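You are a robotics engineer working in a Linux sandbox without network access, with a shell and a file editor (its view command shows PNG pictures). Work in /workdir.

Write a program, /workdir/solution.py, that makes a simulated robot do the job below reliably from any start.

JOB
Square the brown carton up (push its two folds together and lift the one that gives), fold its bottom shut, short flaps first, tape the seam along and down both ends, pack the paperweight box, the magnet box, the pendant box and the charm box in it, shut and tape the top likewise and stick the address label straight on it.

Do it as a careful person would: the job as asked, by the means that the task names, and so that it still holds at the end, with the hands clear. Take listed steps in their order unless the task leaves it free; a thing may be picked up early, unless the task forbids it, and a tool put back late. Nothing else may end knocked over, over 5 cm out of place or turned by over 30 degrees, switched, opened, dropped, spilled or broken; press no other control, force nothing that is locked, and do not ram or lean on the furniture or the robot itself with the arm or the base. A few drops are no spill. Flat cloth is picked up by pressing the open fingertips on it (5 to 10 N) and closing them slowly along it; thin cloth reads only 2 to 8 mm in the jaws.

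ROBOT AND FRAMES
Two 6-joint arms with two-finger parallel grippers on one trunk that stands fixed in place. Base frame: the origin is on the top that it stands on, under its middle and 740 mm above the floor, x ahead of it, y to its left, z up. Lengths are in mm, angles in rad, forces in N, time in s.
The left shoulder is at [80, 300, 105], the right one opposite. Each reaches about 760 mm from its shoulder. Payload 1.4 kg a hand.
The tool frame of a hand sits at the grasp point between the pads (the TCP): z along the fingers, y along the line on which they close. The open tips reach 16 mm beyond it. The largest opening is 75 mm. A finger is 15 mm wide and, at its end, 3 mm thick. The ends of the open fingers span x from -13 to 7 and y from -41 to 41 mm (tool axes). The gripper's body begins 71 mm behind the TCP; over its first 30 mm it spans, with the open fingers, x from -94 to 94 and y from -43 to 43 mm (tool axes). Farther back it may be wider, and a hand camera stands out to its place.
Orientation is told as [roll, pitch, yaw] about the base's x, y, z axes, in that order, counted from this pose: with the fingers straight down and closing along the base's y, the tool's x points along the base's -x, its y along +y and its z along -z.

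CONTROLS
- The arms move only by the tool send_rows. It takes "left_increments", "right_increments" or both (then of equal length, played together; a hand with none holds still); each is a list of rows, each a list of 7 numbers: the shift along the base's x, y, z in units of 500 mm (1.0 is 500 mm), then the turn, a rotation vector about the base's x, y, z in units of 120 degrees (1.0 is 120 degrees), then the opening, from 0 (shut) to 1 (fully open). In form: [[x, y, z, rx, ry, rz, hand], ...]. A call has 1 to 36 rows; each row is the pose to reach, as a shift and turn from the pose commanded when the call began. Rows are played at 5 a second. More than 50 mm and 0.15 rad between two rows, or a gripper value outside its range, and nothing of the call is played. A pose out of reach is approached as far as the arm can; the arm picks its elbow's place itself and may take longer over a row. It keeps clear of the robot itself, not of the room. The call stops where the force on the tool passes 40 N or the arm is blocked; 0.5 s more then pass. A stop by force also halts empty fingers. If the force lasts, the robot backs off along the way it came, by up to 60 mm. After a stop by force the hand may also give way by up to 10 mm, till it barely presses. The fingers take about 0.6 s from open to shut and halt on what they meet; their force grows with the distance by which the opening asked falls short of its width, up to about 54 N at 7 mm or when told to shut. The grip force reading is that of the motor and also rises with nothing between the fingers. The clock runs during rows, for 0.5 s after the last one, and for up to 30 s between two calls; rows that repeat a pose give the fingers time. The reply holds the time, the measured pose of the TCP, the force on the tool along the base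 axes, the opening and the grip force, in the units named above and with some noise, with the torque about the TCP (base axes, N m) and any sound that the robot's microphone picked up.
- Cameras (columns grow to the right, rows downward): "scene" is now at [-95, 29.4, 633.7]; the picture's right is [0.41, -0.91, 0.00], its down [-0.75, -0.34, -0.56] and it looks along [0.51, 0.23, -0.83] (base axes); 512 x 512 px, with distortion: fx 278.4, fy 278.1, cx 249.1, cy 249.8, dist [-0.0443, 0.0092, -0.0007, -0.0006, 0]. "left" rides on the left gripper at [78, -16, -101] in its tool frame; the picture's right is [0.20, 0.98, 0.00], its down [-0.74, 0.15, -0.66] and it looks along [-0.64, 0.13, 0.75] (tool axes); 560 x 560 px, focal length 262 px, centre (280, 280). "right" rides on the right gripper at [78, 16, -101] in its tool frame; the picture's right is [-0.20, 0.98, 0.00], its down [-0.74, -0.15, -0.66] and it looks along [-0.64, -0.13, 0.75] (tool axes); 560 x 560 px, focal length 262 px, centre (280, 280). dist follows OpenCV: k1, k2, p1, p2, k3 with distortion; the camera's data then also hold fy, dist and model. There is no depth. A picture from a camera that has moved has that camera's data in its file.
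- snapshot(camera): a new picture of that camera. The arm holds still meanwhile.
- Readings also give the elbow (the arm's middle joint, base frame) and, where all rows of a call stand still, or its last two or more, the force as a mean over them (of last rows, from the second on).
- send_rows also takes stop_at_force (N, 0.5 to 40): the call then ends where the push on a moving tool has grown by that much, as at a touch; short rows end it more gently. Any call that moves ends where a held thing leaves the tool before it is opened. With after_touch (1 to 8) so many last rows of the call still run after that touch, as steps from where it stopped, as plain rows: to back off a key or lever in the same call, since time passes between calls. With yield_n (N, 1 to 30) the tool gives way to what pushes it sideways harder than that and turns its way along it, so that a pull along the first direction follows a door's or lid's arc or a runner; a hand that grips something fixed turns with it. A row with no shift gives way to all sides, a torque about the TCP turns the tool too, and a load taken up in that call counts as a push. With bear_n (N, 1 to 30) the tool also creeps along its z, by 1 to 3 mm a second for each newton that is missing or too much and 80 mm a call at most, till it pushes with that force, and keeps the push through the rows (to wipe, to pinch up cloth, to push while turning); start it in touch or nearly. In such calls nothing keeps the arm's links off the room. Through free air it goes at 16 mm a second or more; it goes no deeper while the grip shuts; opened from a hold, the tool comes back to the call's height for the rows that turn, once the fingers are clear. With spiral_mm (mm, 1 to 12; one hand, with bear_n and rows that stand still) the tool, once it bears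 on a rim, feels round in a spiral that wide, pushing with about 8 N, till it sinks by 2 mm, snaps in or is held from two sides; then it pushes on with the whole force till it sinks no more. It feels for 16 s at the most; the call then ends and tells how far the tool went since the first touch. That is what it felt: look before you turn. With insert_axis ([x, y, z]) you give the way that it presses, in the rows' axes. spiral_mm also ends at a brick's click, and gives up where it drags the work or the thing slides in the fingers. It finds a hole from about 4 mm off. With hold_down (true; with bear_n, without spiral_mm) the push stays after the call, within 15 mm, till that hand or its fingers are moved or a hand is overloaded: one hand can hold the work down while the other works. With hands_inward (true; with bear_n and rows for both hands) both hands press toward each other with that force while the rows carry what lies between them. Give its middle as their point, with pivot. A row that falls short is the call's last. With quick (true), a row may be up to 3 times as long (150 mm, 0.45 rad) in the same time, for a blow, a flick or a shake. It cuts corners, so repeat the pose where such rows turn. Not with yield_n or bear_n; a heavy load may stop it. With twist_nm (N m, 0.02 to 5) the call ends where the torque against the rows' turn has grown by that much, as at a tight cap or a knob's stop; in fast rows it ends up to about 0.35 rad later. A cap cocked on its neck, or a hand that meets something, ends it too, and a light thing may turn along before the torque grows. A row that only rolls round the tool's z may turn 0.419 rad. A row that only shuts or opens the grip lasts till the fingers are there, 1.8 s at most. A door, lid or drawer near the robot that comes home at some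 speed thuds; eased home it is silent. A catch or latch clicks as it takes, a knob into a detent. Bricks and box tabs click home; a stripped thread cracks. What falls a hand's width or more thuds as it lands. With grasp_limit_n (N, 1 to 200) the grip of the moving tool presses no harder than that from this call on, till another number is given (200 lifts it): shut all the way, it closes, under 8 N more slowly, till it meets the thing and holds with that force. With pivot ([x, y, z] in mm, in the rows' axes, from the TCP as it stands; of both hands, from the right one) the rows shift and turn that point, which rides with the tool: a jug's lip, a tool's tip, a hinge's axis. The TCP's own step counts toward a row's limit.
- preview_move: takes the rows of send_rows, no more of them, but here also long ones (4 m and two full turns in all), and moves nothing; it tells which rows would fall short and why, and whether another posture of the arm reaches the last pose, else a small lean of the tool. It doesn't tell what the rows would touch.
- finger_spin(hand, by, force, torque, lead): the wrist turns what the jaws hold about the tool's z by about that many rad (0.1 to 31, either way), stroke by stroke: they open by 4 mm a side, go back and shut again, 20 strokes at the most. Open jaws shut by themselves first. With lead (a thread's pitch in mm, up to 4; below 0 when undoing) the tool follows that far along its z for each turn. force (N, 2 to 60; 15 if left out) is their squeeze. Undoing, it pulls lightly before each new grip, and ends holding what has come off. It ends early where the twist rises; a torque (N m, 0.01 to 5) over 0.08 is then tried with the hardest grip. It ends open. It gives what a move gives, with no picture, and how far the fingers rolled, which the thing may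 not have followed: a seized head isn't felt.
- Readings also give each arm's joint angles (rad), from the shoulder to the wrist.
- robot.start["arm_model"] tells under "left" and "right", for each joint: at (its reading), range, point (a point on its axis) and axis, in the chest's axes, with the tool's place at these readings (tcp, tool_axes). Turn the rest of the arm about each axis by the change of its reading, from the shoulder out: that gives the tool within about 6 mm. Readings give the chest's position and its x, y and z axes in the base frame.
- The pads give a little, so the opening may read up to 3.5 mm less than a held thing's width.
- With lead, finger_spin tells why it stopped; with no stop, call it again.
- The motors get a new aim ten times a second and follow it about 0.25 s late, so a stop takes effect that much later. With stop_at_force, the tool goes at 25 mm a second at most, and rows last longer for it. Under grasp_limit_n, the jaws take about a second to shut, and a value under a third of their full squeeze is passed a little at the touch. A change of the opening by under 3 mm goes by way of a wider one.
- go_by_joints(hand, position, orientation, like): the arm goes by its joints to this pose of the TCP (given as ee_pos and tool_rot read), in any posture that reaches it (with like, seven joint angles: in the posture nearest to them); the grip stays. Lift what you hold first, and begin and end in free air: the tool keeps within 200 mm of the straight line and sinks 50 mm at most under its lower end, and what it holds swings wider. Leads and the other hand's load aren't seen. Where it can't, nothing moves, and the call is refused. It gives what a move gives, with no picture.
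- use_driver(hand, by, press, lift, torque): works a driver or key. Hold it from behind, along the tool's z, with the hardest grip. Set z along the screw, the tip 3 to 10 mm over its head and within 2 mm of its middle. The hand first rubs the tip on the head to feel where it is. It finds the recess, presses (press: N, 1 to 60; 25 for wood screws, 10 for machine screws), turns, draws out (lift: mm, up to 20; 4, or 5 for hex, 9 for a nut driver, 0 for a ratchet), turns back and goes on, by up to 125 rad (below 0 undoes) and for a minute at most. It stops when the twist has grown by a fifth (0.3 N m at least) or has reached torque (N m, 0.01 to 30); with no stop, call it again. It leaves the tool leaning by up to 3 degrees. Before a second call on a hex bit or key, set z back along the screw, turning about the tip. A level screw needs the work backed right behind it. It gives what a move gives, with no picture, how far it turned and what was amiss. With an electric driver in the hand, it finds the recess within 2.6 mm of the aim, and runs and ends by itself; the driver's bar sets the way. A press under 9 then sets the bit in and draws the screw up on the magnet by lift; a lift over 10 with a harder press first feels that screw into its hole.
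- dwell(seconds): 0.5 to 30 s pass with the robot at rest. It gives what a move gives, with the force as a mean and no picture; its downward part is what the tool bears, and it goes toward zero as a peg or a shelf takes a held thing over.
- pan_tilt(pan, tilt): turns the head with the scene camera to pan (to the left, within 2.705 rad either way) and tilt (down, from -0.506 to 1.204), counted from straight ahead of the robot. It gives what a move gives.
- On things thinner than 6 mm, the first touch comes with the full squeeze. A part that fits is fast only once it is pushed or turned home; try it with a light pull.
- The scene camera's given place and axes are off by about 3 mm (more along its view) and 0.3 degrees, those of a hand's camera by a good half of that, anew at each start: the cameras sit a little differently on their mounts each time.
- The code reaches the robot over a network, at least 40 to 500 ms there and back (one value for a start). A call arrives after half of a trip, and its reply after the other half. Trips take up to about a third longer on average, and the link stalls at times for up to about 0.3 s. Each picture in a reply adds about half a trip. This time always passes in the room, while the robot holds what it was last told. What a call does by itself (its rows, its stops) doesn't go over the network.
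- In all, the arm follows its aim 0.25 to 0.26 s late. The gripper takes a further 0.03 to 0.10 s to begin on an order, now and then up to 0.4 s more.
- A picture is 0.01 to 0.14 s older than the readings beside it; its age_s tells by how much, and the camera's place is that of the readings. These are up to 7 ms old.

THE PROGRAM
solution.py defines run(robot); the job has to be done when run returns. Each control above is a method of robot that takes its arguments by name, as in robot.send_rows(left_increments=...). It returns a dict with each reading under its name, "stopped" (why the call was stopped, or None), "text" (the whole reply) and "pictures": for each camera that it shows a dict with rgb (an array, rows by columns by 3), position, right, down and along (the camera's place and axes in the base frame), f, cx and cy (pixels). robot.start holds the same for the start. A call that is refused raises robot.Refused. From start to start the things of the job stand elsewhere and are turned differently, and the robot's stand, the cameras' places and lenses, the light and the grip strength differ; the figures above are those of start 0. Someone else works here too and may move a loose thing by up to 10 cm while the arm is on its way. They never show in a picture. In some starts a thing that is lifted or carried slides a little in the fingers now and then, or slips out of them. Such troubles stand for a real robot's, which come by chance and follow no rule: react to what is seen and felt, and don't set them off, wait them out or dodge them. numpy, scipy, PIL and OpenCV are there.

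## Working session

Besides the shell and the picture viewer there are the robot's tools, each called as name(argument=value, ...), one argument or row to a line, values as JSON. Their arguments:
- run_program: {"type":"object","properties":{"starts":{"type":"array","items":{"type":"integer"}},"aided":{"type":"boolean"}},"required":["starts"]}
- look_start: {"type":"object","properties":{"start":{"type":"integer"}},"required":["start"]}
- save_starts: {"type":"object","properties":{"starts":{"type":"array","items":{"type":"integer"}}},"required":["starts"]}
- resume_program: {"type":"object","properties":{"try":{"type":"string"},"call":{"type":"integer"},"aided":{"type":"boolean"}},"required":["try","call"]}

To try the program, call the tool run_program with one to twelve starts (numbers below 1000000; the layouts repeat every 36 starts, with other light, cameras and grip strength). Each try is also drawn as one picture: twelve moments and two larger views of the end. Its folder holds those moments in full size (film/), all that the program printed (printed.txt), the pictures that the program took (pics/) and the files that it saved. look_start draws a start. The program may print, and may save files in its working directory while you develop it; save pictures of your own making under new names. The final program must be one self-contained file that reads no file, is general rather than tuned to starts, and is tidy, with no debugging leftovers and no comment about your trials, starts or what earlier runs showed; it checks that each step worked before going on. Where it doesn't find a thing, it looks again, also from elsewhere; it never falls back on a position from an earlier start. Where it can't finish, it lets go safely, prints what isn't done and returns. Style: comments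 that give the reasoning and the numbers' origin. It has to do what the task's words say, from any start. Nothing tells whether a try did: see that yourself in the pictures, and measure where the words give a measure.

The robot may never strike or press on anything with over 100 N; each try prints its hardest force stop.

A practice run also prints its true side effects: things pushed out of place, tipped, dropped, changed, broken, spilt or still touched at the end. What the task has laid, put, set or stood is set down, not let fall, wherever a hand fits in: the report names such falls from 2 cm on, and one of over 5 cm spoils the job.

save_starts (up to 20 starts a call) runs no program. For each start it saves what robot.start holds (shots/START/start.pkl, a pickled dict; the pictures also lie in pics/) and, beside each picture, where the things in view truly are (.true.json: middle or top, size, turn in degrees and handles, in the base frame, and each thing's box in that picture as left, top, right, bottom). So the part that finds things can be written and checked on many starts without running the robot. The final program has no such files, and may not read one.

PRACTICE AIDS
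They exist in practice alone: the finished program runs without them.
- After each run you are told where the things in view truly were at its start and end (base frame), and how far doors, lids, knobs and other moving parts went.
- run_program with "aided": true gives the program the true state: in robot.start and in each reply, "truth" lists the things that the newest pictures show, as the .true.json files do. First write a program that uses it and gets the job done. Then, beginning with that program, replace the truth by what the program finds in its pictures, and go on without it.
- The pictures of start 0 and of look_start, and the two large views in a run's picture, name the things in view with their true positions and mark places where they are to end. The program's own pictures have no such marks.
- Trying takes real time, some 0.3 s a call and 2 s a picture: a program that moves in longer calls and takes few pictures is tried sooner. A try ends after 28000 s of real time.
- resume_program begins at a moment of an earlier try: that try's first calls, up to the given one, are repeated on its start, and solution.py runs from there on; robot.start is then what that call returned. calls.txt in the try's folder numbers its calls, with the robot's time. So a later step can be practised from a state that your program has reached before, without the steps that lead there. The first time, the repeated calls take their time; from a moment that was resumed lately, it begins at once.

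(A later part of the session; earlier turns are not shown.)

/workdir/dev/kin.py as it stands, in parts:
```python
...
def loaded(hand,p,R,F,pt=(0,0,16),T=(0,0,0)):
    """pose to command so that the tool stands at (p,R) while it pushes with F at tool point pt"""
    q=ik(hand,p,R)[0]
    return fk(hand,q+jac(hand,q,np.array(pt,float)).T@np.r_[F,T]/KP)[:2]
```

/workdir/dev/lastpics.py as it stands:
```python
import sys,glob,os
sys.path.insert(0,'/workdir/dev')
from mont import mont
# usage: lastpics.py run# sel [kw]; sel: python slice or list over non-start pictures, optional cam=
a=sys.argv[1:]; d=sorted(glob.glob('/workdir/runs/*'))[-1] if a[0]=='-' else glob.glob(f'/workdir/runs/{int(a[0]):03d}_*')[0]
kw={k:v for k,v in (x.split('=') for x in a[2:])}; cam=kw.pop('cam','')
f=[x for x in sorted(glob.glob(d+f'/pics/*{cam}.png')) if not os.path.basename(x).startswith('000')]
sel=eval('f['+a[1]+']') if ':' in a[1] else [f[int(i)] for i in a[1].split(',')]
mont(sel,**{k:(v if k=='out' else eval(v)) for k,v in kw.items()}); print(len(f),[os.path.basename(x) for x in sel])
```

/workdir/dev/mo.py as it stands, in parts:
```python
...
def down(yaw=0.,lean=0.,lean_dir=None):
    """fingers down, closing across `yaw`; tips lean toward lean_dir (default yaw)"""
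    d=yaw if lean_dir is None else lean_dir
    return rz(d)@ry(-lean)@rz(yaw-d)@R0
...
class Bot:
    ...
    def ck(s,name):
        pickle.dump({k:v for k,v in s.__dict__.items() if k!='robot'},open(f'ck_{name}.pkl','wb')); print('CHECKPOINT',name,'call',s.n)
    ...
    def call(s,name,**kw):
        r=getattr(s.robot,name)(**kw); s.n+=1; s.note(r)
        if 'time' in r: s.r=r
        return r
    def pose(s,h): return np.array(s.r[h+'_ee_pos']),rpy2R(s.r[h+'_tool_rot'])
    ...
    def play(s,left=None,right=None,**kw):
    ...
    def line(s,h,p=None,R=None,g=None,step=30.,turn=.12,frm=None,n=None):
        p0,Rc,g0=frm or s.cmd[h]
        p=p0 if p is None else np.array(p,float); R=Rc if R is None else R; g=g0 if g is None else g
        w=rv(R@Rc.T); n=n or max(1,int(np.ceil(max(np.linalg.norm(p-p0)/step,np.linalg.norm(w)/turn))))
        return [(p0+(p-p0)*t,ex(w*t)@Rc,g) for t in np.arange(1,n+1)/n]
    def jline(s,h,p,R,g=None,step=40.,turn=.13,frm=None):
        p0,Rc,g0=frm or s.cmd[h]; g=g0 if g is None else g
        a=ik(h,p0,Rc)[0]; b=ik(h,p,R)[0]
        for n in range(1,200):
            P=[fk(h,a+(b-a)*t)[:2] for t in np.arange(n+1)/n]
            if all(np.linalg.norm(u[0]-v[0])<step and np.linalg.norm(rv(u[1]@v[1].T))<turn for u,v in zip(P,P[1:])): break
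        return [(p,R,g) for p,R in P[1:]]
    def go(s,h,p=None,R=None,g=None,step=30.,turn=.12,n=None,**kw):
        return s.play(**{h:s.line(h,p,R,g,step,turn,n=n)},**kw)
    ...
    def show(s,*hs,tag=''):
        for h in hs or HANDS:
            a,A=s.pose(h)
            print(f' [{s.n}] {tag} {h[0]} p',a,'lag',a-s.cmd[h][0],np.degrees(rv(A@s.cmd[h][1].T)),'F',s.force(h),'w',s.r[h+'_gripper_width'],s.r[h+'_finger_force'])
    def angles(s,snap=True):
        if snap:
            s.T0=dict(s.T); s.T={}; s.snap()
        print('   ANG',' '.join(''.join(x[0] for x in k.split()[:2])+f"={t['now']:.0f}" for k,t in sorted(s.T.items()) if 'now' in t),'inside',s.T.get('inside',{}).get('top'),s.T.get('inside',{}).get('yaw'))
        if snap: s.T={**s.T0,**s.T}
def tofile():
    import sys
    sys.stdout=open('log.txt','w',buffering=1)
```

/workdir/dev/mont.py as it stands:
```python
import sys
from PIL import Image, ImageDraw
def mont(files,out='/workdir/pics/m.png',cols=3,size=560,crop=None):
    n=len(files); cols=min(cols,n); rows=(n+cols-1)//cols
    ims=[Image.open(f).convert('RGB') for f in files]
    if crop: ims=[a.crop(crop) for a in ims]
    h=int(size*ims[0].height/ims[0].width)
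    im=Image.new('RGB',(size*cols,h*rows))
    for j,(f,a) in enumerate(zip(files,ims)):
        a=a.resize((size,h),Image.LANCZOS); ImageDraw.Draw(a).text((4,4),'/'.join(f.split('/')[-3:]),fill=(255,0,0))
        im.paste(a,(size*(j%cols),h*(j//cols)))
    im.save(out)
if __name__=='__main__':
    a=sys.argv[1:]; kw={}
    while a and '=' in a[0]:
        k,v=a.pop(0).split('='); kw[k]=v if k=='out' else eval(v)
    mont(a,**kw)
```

resume_program(
  try="010_start13",
  call=32,
  aided=true,
)

```text
start 13: the program ran to its end; ended at 67 s after 18 calls; force stops 0; side effects: order carton right is still touched; order carton left is still touched; picture: runs/011_start13/film.png
truly, at the start (base frame, mm): brown carton middle [247.0, -187.0, 2.0], turned 98.0 degrees; paperweight box middle [182.0, -502.0, 28.0], turned -129.0 degrees; brown carton inside top [292.0, -181.0, 74.0], turned 98.0 degrees; magnet box middle [115.0, -576.0, 28.0], turned -137.0 degrees; pendant box middle [257.0, -568.0, 28.0], turned -134.0 degrees; charm box middle [190.0, -643.0, 28.0], turned -126.0 degrees; address label middle [277.0, 312.0, 75.0], turned 121.0 degrees; brown carton left bottom flap middle [333.0, -205.0, 8.0], turned to 0.0 degrees (shut 90.0, open 0.0); label feeder middle [254.0, 299.0, 38.0], turned 121.0 degrees; brown carton front bottom flap middle [333.0, -175.0, 2.0], turned to 0.0 degrees (shut 90.0, open 0.0); brown carton left wall middle [252.0, -217.0, 8.0], turned to 2.0 degrees (shut 90.0, open 0.0); brown carton left top flap middle [170.0, -229.0, 8.0], turned to 0.0 degrees (shut 90.0, open 0.0); brown carton front top flap middle [162.0, -199.0, 2.0], turned to 0.0 degrees (shut 90.0, open 0.0); red tape gun middle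 [208.0, 115.0, 29.0], turned -175.0 degrees; brown carton back bottom flap middle [313.0, -37.0, 11.0], turned to 0.0 degrees (shut 90.0, open 0.0); brown carton back wall middle [228.0, -49.0, 11.0], turned to 178.0 degrees (shut 90.0, open 0.0)
truly, at the end (base frame, mm): brown carton middle [245.0, -285.0, 5.0], turned 95.0 degrees; paperweight box middle [182.0, -502.0, 28.0], turned -129.0 degrees; magnet box middle [115.0, -576.0, 28.0], turned -137.0 degrees; charm box middle [190.0, -643.0, 28.0], turned -126.0 degrees; address label middle [277.0, 312.0, 75.0], turned 121.0 degrees; brown carton left wall middle [252.0, -355.0, 68.0], turned to 61.3 degrees (shut 90.0, open 0.0); brown carton right wall middle [234.0, -152.0, 72.0], turned to 61.3 degrees (shut 90.0, open 0.0); brown carton left top flap middle [170.0, -362.0, 68.0], turned to 0.0 degrees (shut 90.0, open 0.0); brown carton left bottom flap middle [334.0, -348.0, 67.0], turned to 0.0 degrees (shut 90.0, open 0.0); brown carton right top flap middle [152.0, -159.0, 72.0], turned to -0.1 degrees (shut 90.0, open 0.0); brown carton right bottom flap middle [316.0, -145.0, 71.0], turned to -0.1 degrees (shut 90.0, open 0.0); brown carton back wall middle [240.0, -222.0, 134.0], turned to 118.7 degrees (shut 90.0, open 0.0); brown carton back top flap middle [154.0, -230.0, 134.0], turned to 1.1 degrees (shut 90.0, open 0.0); brown carton front top flap middle [159.0, -292.0, 6.0], turned to 0.2 degrees (shut 90.0, open 0.0); brown carton back bottom flap middle [326.0, -215.0, 134.0], turned to 0.1 degrees (shut 90.0, open 0.0); goods board middle [186.0, -572.0, 4.0], turned -132.0 degrees
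truly, parts that move: brown carton left bottom flap turns from 90 (shut) to 0 (open) degrees: 0 at the start, 0 to 0 on the way, 0 at the end; brown carton front bottom flap turns from 90 (shut) to 0 (open) degrees: 0 at the start, 0 to 0.3 on the way, 0.3 at the end; brown carton left wall turns from 90 (shut) to 0 (open) degrees: 2 at the start, 2 to 89.6 on the way, 61.3 at the end; brown carton left top flap turns from 90 (shut) to 0 (open) degrees: 0 at the start, 0 to 0 on the way, 0 at the end; brown carton front top flap turns from 90 (shut) to 0 (open) degrees: 0 at the start, 0 to 0.2 on the way, 0.2 at the end; brown carton back bottom flap turns from 90 (shut) to 0 (open) degrees: 0 at the start, 0 to 0.1 on the way, 0.1 at the end; brown carton back wall turns from 90 (shut) to 0 (open) degrees: 178 at the start, 90.4 to 178 on the way, 118.7 at the end; brown carton right wall turns from 90 (shut) to 0 (open) degrees: 2 at the start, 2 to 89.6 on the way, 61.3 at the end
```

```bash
cd /workdir; dev/log 140; python3 dev/lastpics.py - -5,-4,-3,-1 size=480 cols=4
```

```text
/workdir/runs/011_start13 18:54
!! IK right 0 5 [ 242.7 -322.2   76.1] [-0.62, 0.48, 1.95, 1.58, -0.73, -0.78] -0.04
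 [33]  l p [232.4 -31.8  40.1] lag [-10.3  32.3 -34.3] [9.6 4.6 1.2] F [-3.8 10.4  0.8] w 0.0 38.2
 [33]  r p [ 256.5 -388.9   19.9] lag [  9.  -32.8 -20.3] [-8.9 -6.   2. ] F [ 3.2 -8.9  6. ] w 0.1 38.3
   ANG bb=0 bt=0 bw=172 fb=0 ft=0 lb=0 lt=0 lw=8 rb=-0 rt=-0 rw=8 inside [292.0, -283.0, 76.0] 94.0
 [35] 25 l p [231.3 -32.   49. ] lag [ -6.5  25.6 -38. ] [9.6 3.8 1.3] F [ 0.1  3.4 -1.5] w 0.0 38.7
 [35] 25 r p [ 256.1 -389.4   19.5] lag [  4.3 -18.6 -10.6] [-5.4 -4.   0.9] F [ 1.8 -5.6  8.4] w 0.1 38.1
   ANG bb=0 bt=0 bw=173 fb=0 ft=0 lb=0 lt=0 lw=7 rb=-0 rt=-0 rw=7 inside [291.0, -285.0, 79.0] 94.0
 [37] 40 l p [227.6 -35.   63.3] lag [ -9.1  35.6 -45.5] [11.6  5.2  1.5] F [-2.9  9.6 -2.1] w 0.0 38.3
 [37] 40 r p [ 255.8 -390.5   19.2] lag [  1.6 -12.   -6.3] [-3.8 -3.   0.5] F [ 2.  -5.4  9.8] w 0.1 39.0
   ANG bb=0 bt=0 bw=173 fb=0 ft=0 lb=0 lt=0 lw=7 rb=-0 rt=-0 rw=7 inside [290.0, -288.0, 83.0] 95.0
 [39] 60 l p [228.8 -75.4 112. ] lag [ -9.7  30.6 -23.3] [8.2 5.7 0.5] F [-1.6 10.6  4.2] w 0.0 38.6
 [39] 60 r p [ 256.  -392.6   18.2] lag [  1.2 -12.2  -6.2] [-3.9 -2.8  0.7] F [ 2.6 -3.7  7.5] w 0.1 38.2
   ANG bb=0 bt=0 bw=130 fb=0 ft=0 lb=0 lt=0 lw=50 rb=-0 rt=-0 rw=50 inside [289.0, -282.0, 74.0] 95.0
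 [41] 75 l p [ 237.7 -123.   140.5] lag [-2.6 15.2 -5. ] [3.4 2.7 0. ] F [-2.1  8.   3.6] w 0.0 38.6
 [41] 75 r p [ 256.  -392.7   18.1] lag [  0.6 -10.3  -5.2] [-3.6 -2.7  0.5] F [ 2.5 -4.1  8.2] w 0.1 38.3
   ANG bb=0 bt=2 bw=108 fb=0 ft=0 lb=0 lt=0 lw=72 rb=-0 rt=-0 rw=72 inside [290.0, -281.0, 74.0] 95.0
 [43] 90 l p [ 242.6 -162.2  147.5] lag [-0.1 12.  -0.5] [2.3 2.  0.3] F [-1.2  5.5  2.3] w 0.0 38.9
 [43] 90 r p [ 256.  -392.7   18.1] lag [  0.6 -10.3  -5.2] [-3.6 -2.7  0.5] F [ 2.4 -3.4  7.7] w 0.1 39.0
   ANG bt=2 bw=90 fb=0 ft=0 lb=0 lt=0 lw=90 rb=-0 rt=-0 rw=90 inside [290.0, -280.0, 75.0] 94.0
CHECKPOINT up call 46
   ANG bb=0 bt=1 bw=118 ft=0 lb=0 lt=0 lw=62 rb=-0 rt=-0 rw=62 inside None None
   ANG bb=0 bt=1 bw=119 ft=0 lb=0 lt=0 lw=61 rb=-0 rt=-0 rw=61 inside None None
CHECKPOINT free call 50
11 ['054_scene.png', '055_left.png', '056_right.png', '061_scene.png']
```

View /workdir/pics/m.png

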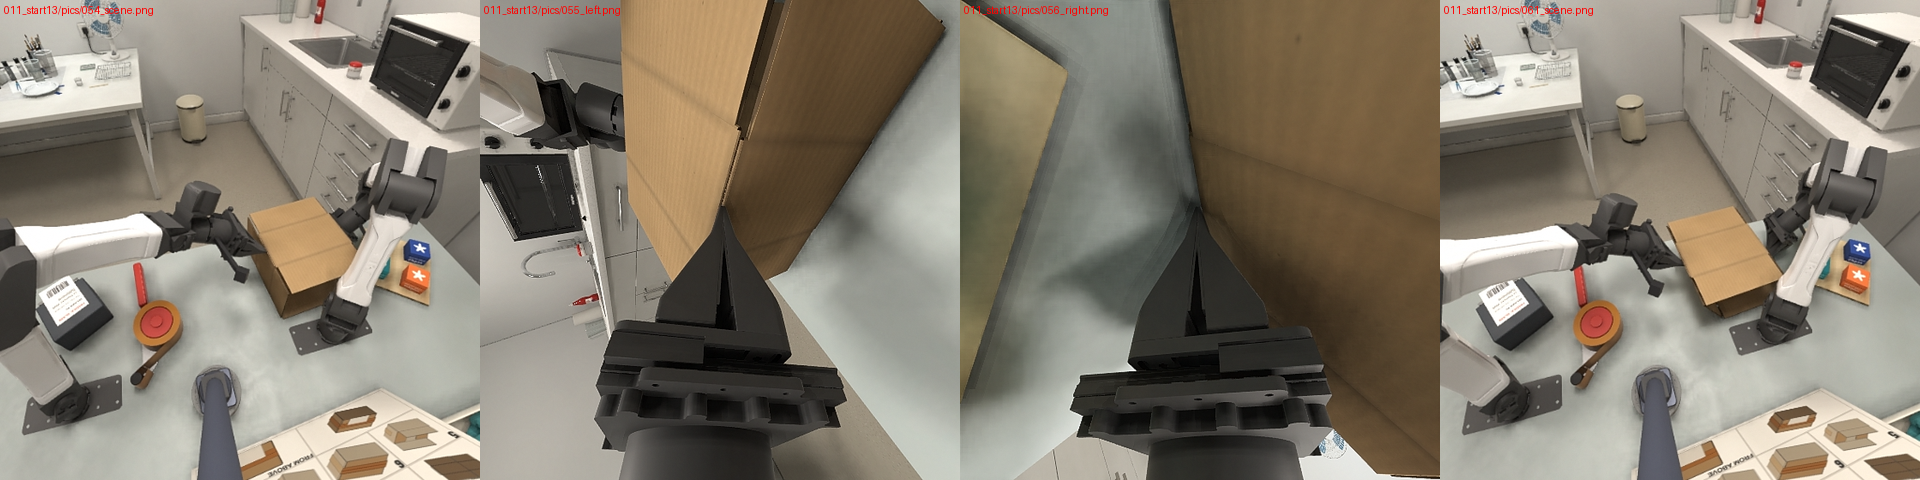

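```bash
cd /workdir; cat > solution.py <<'E'
import sys; sys.path.insert(0,'/workdir/dev')
from mo import *
def run(robot):
    tofile()
    b=Bot(robot,('011_start13','free'))
    a=np.radians(94); u=np.array([np.cos(a),np.sin(a),0]); up=np.array([0,0,1.])
    H=np.array([238.,-185,4]); R=down(a-np.pi/2,np.radians(60),a+np.pi)
    def at(t,r=120): t=np.radians(t); return H+r*(np.cos(t)*u+np.sin(t)*up)+6*(np.sin(t)*u-np.cos(t)*up)-R[:,2]*16
    b.go('left',b.cmd['left'][0]+u*70-up*30,R); b.angles()
    b.call('dwell',seconds=5); b.angles()
    b.ck('free')
    b.go('left',at(35,110),R); t0=35
    for T in (90,110,130,150):
        P=[(at(t,110),R,0) for t in np.arange(t0,T+1,5)]
        b.play(left=P); b.show(tag=str(T)); b.angles()
        b.play(left=P[::-1]); b.angles()
    b.ck('over')
E
```

```text
(no output)
```

resume_program(
  try="011_start13",
  call=50,
  aided=true,
)

```text
start 13: the program ran to its end; ended at 114 s after 21 calls; force stops 0; side effects: order carton right is still touched; picture: runs/012_start13/film.png
truly, at the start (base frame, mm): brown carton middle [247.0, -187.0, 2.0], turned 98.0 degrees; paperweight box middle [182.0, -502.0, 28.0], turned -129.0 degrees; brown carton inside top [292.0, -181.0, 74.0], turned 98.0 degrees; magnet box middle [115.0, -576.0, 28.0], turned -137.0 degrees; pendant box middle [257.0, -568.0, 28.0], turned -134.0 degrees; charm box middle [190.0, -643.0, 28.0], turned -126.0 degrees; address label middle [277.0, 312.0, 75.0], turned 121.0 degrees; brown carton left bottom flap middle [333.0, -205.0, 8.0], turned to 0.0 degrees (shut 90.0, open 0.0); label feeder middle [254.0, 299.0, 38.0], turned 121.0 degrees; brown carton front bottom flap middle [333.0, -175.0, 2.0], turned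 to 0.0 degrees (shut 90.0, open 0.0); brown carton left wall middle [252.0, -217.0, 8.0], turned to 2.0 degrees (shut 90.0, open 0.0); brown carton left top flap middle [170.0, -229.0, 8.0], turned to 0.0 degrees (shut 90.0, open 0.0); brown carton front top flap middle [162.0, -199.0, 2.0], turned to 0.0 degrees (shut 90.0, open 0.0); red tape gun middle [208.0, 115.0, 29.0], turned -175.0 degrees; brown carton back bottom flap middle [313.0, -37.0, 11.0], turned to 0.0 degrees (shut 90.0, open 0.0); brown carton back wall middle [228.0, -49.0, 11.0], turned to 178.0 degrees (shut 90.0, open 0.0)
truly, at the end (base frame, mm): brown carton middle [249.0, -285.0, 12.0], turned 94.0 degrees; paperweight box middle [182.0, -502.0, 28.0], turned -129.0 degrees; brown carton inside top [294.0, -289.0, 84.0], turned 94.0 degrees; magnet box middle [115.0, -576.0, 28.0], turned -137.0 degrees; pendant box middle [257.0, -568.0, 28.0], turned -134.0 degrees; charm box middle [190.0, -643.0, 28.0], turned -126.0 degrees; address label middle [277.0, 312.0, 75.0], turned 121.0 degrees; brown carton right wall middle [238.0, -130.0, 67.0], turned to 32.7 degrees (shut 90.0, open 0.0); brown carton left wall middle [252.0, -331.0, 49.0], turned to 32.7 degrees (shut 90.0, open 0.0); brown carton right top flap middle [156.0, -136.0, 66.0], turned to -0.8 degrees (shut 90.0, open 0.0); brown carton back wall middle [241.0, -176.0, 104.0], turned to 147.3 degrees (shut 90.0, open 0.0); brown carton right bottom flap middle [320.0, -124.0, 67.0], turned to 0.4 degrees (shut 90.0, open 0.0); brown carton left top flap middle [170.0, -337.0, 49.0], turned to 0.0 degrees (shut 90.0, open 0.0); brown carton left bottom flap middle [334.0, -325.0, 49.0], turned to 0.0 degrees (shut 90.0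, open 0.0); brown carton back top flap middle [155.0, -182.0, 103.0], turned to 1.5 degrees (shut 90.0, open 0.0); brown carton back bottom flap middle [327.0, -170.0, 103.0], turned to 0.1 degrees (shut 90.0, open 0.0)
truly, parts that move: brown carton left bottom flap turns from 90 (shut) to 0 (open) degrees: 0 at the start, 0 to 0 on the way, 0 at the end; brown carton front bottom flap turns from 90 (shut) to 0 (open) degrees: 0 at the start, 0 to 0.4 on the way, 0.4 at the end; brown carton left wall turns from 90 (shut) to 0 (open) degrees: 2 at the start, 2 to 89.6 on the way, 32.7 at the end; brown carton left top flap turns from 90 (shut) to 0 (open) degrees: 0 at the start, 0 to 0 on the way, 0 at the end; brown carton front top flap turns from 90 (shut) to 0 (open) degrees: 0 at the start, 0 to 0.2 on the way, 0.2 at the end; brown carton back bottom flap turns from 90 (shut) to 0 (open) degrees: 0 at the start, 0 to 0.1 on the way, 0.1 at the end; brown carton back wall turns from 90 (shut) to 0 (open) degrees: 178 at the start, 90.4 to 178 on the way, 147.3 at the end; brown carton right wall turns from 90 (shut) to 0 (open) degrees: 13.4 at the start, 6.9 to 89.6 on the way, 32.7 at the end
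```

```bash
cd /workdir; dev/log 140; python3 dev/lastpics.py - -6,-4,-2,-1 size=400 cols=4 "crop=(100,100,500,400)"
```

```text
/workdir/runs/012_start13 18:58
   ANG bb=0 bw=142 ft=0 lb=0 lt=0 lw=38 rb=-0 rt=-0 rw=38 inside [290.0, -281.0, 74.0] 95.0
   ANG bb=0 bw=142 ft=0 lb=0 lt=0 lw=38 rb=-0 rt=-0 rw=38 inside [290.0, -281.0, 74.0] 95.0
CHECKPOINT free call 54
 [56] 90 l p [ 233.9 -148.9  102. ] lag [ -2.7  16.3 -20. ] [5.3 2.7 0.1] F [-2.1  3.8 -0.2] w 0.0 38.6
 [56] 90 r p [ 255.9 -392.9   18.2] lag [  0.5 -10.5  -5.1] [-3.7 -2.9  0.5] F [ 1.5 -3.2  7.8] w 0.1 38.4
   ANG bb=0 bt=2 bw=123 lb=0 lt=0 lw=57 rb=-0 rt=-0 rw=57 inside [291.0, -297.0, 94.0] 96.0
   ANG bb=0 bt=2 bw=142 lb=0 lt=0 lw=38 rb=-0 rt=-0 rw=38 inside [288.0, -281.0, 74.0] 96.0
 [60] 110 l p [ 237.7 -186.4   98.4] lag [ -1.6  16.7 -19. ] [5.4 2.7 0.2] F [-1.8  5.8 -0.3] w 0.0 38.9
 [60] 110 r p [ 255.9 -392.9   18.2] lag [  0.5 -10.5  -5.1] [-3.7 -2.9  0.5] F [ 2.  -2.8  7.7] w 0.1 38.4
   ANG bb=0 bt=2 bw=136 lb=0 lt=0 lw=44 rb=-0 rt=-0 rw=44 inside [293.0, -322.0, 112.0] 96.0
   ANG bb=0 bt=1 bw=142 lb=0 lt=0 lw=38 rb=-0 rt=-0 rw=38 inside [290.0, -281.0, 74.0] 96.0
 [64] 130 l p [ 250.  -233.5  150.3] lag [ 8.4  3.6 50.2] [-5.  -0.5 -0.8] F [-2.6 14.3  9.4] w 0.0 38.5
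 [64] 130 r p [ 255.9 -392.9   18.1] lag [  0.5 -10.5  -5.2] [-3.7 -2.9  0.5] F [ 2.2 -2.4  7.3] w 0.1 37.9
   ANG bb=0 bt=2 bw=153 lb=0 lt=0 lw=27 rb=-0 rt=-0 rw=27 inside [302.0, -368.0, 125.0] 93.0
   ANG bt=1 bw=142 ft=0 lb=0 lt=0 lw=38 rb=0 rt=-0 rw=38 inside [291.0, -281.0, 74.0] 96.0
  >> 68 stopped in row 24 (left hand): the arm was blocked; the commanded pose is now the measured one
 [68] 150 l p [ 250.6 -266.1   90. ] lag [0. 0. 0.] [0. 0. 0.] F [ 2.  -2.9 -2.9] w 0.0 38.5
 [68] 150 r p [ 255.1 -392.2   19.3] lag [-0.3 -9.8 -4. ] [-3.5 -2.7  0.3] F [0.1 0.4 0.1] w 0.1 38.6
   ANG bt=2 bw=150 fb=0 ft=0 lb=0 lt=0 lw=30 rt=-1 rw=30 inside [305.0, -357.0, 122.0] 88.0
   ANG bb=0 bt=2 bw=147 lb=0 lt=0 lw=33 rb=0 rt=-1 rw=33 inside [294.0, -289.0, 84.0] 94.0
CHECKPOINT over call 71
11 ['077_scene.png', '081_scene.png', '086_scene.png', '088_scene.png']
```

View /workdir/pics/m.png

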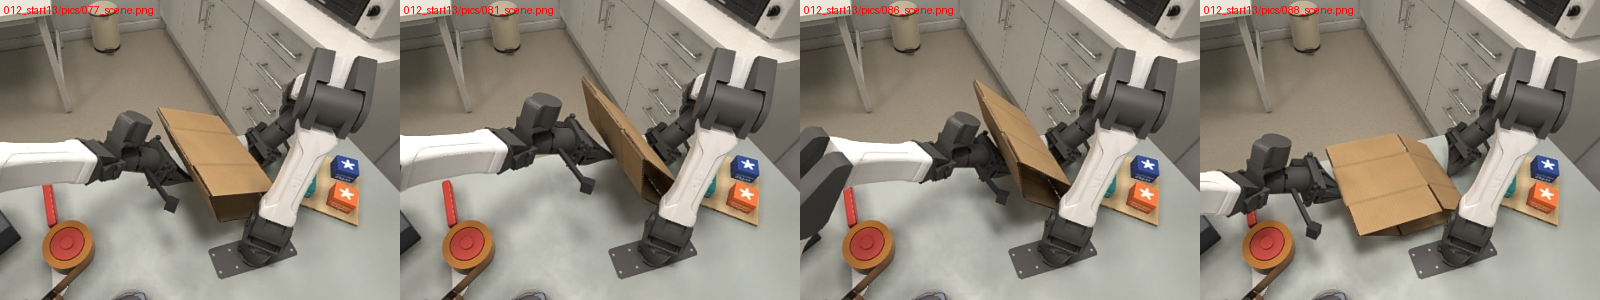

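```bash
cd /workdir; cat > solution.py <<'E'
import sys; sys.path.insert(0,'/workdir/dev')
from mo import *
def run(robot):
    tofile()
    b=Bot(robot,('011_start13','up'))
    a=np.radians(94); u=np.array([np.cos(a),np.sin(a),0]); up=np.array([0,0,1.])
    pl,R=b.pose('left'); 
    def at(t): t=np.radians(t); return pl+142*(np.cos(t)*u+(np.sin(t)-1)*up)
    def cmd(t,f=5): t_=np.radians(t); return (*loaded('left',at(t),R,-f*(np.cos(t_)*u+np.sin(t_)*up)+2.5*(-np.sin(t_)*u+np.cos(t_)*up)),0)
    b.go('left',*cmd(90)[:2],n=4)
    b.play(right=b.line('right',b.pose('right')[0]+[0,-25,30],down(0))); b.play(right=b.jline('right',np.array([200,-640,120.]),down(-1.1)))
    b.angles()
    b.play(left=[cmd(t) for t in np.arange(90,121,5)]); b.show('left'); b.angles()
    b.ck('120')
    b.play(left=[cmd(t) for t in np.arange(120,146,5)]); b.show('left'); b.angles()
    b.ck('145')
    b.play(left=[cmd(t,2) for t in np.arange(140,85,-5)]); b.show('left'); b.angles()
    b.go('left',b.pose('left')[0]+u*60+up*30); b.angles()
    b.call('dwell',seconds=5); b.angles()
    b.ck('free')
E
```

```text
(no output)
```

resume_program(
  try="011_start13",
  call=46,
  aided=true,
)

```text
start 13: the program ran to its end; ended at 81 s after 14 calls; force stops 0; side effects: order goods was pushed out of place; picture: runs/013_start13/film.png
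truly, at the start (base frame, mm): brown carton middle [247.0, -187.0, 2.0], turned 98.0 degrees; paperweight box middle [182.0, -502.0, 28.0], turned -129.0 degrees; brown carton inside top [292.0, -181.0, 74.0], turned 98.0 degrees; magnet box middle [115.0, -576.0, 28.0], turned -137.0 degrees; pendant box middle [257.0, -568.0, 28.0], turned -134.0 degrees; charm box middle [190.0, -643.0, 28.0], turned -126.0 degrees; address label middle [277.0, 312.0, 75.0], turned 121.0 degrees; brown carton left bottom flap middle [333.0, -205.0, 8.0], turned to 0.0 degrees (shut 90.0, open 0.0); label feeder middle [254.0, 299.0, 38.0], turned 121.0 degrees; brown carton front bottom flap middle [333.0, -175.0, 2.0], turned to 0.0 degrees (shut 90.0, open 0.0); brown carton left wall middle [252.0, -217.0, 8.0], turned to 2.0 degrees (shut 90.0, open 0.0); brown carton left top flap middle [170.0, -229.0, 8.0], turned to 0.0 degrees (shut 90.0, open 0.0); brown carton front top flap middle [162.0, -199.0, 2.0], turned to 0.0 degrees (shut 90.0, open 0.0); red tape gun middle [208.0, 115.0, 29.0], turned -175.0 degrees; brown carton back bottom flap middle [313.0, -37.0, 11.0], turned to 0.0 degrees (shut 90.0, open 0.0); brown carton back wall middle [228.0, -49.0, 11.0], turned to 178.0 degrees (shut 90.0, open 0.0)
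truly, at the end (base frame, mm): brown carton middle [223.0, -435.0, 3.0], turned 80.0 degrees; paperweight box middle [157.0, -584.0, 28.0], turned -112.0 degrees; brown carton inside top [267.0, -442.0, 75.0], turned 80.0 degrees; magnet box middle [115.0, -674.0, 28.0], turned -120.0 degrees; pendant box middle [247.0, -625.0, 28.0], turned -117.0 degrees; charm box middle [205.0, -716.0, 28.0], turned -109.0 degrees; address label middle [277.0, 312.0, 75.0], turned 121.0 degrees; goods board middle [181.0, -650.0, 4.0], turned -115.0 degrees; brown carton left wall middle [215.0, -482.0, 52.0], turned to 40.3 degrees (shut 90.0, open 0.0); brown carton left bottom flap middle [296.0, -496.0, 52.0], turned to 0.0 degrees (shut 90.0, open 0.0); brown carton right top flap middle [169.0, -268.0, 47.0], turned to -0.1 degrees (shut 90.0, open 0.0); brown carton left top flap middle [134.0, -468.0, 52.0], turned to -0.0 degrees (shut 90.0, open 0.0); brown carton right wall middle [250.0, -283.0, 47.0], turned to 40.3 degrees (shut 90.0, open 0.0); red tape gun middle [208.0, 115.0, 29.0], turned -175.0 degrees; brown carton back top flap middle [157.0, -314.0, 96.0], turned to 0.3 degrees (shut 90.0, open 0.0); brown carton back wall middle [242.0, -329.0, 96.0], turned to 139.7 degrees (shut 90.0, open 0.0)
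truly, parts that move: brown carton left bottom flap turns from 90 (shut) to 0 (open) degrees: 0 at the start, 0 to 0 on the way, 0 at the end; brown carton front bottom flap turns from 90 (shut) to 0 (open) degrees: 0 at the start, 0 to 0.3 on the way, 0.3 at the end; brown carton left wall turns from 90 (shut) to 0 (open) degrees: 2 at the start, 2 to 89.6 on the way, 40.3 at the end; brown carton left top flap turns from 90 (shut) to 0 (open) degrees: 0 at the start, 0 to 0 on the way, -0 at the end; brown carton front top flap turns from 90 (shut) to 0 (open) degrees: 0 at the start, 0 to 0.2 on the way, 0.2 at the end; brown carton back bottom flap turns from 90 (shut) to 0 (open) degrees: 0 at the start, 0 to 0.1 on the way, 0.1 at the end; brown carton back wall turns from 90 (shut) to 0 (open) degrees: 178 at the start, 90.4 to 178 on the way, 139.7 at the end; brown carton right wall turns from 90 (shut) to 0 (open) degrees: 13.4 at the start, 6.9 to 89.6 on the way, 40.3 at the end
```

```bash
cd /workdir; dev/log 140; python3 dev/lastpics.py - -5,-4,-3,-1 size=400 cols=4 "crop=(100,100,500,400)"
```

```text
/workdir/runs/013_start13 19:00
   ANG bb=0 bt=0 bw=126 ft=0 lw=54 rb=-0 rt=-0 rw=54 inside [292.0, -323.0, 78.0] 95.0
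 [51]  l p [ 241.9 -196.9   62.5] lag [ -0.4  15.8 -15.4] [4.9 2.5 0.8] F [-1.9  6.6 -0.4] w 0.0 38.8
   ANG bb=0 bt=0 bw=116 ft=0 lt=-0 lw=64 rb=-0 rt=-0 rw=64 inside [298.0, -345.0, 74.0] 89.0
CHECKPOINT 120 call 52
 [53]  l p [ 244.7 -238.    20.6] lag [  0.2  13.4 -10.7] [4.1 2.4 0.4] F [-2.   5.7  1.4] w 0.0 38.6
   ANG bb=0 bt=0 bw=142 lb=0 lw=38 rb=-0 rt=-0 rw=38 inside [268.0, -443.0, 75.0] 80.0
CHECKPOINT 145 call 54
 [55]  l p [ 241.1 -154.   115.3] lag [ -1.4   8.4 -23.2] [5.6 2.8 1.1] F [ 2.9 -4.5  0.1] w 0.0 38.7
   ANG bt=0 bw=140 lb=0 lt=-0 lw=40 rb=-0 rt=-0 rw=40 inside [267.0, -442.0, 75.0] 80.0
   ANG bt=0 bw=140 lb=0 lt=-0 lw=40 rt=-0 rw=40 inside [267.0, -442.0, 75.0] 80.0
   ANG bt=0 bw=140 lb=0 lt=-0 lw=40 rt=-0 rw=40 inside [267.0, -442.0, 75.0] 80.0
CHECKPOINT free call 60
7 ['067_scene.png', '069_scene.png', '071_scene.png', '076_scene.png']
```

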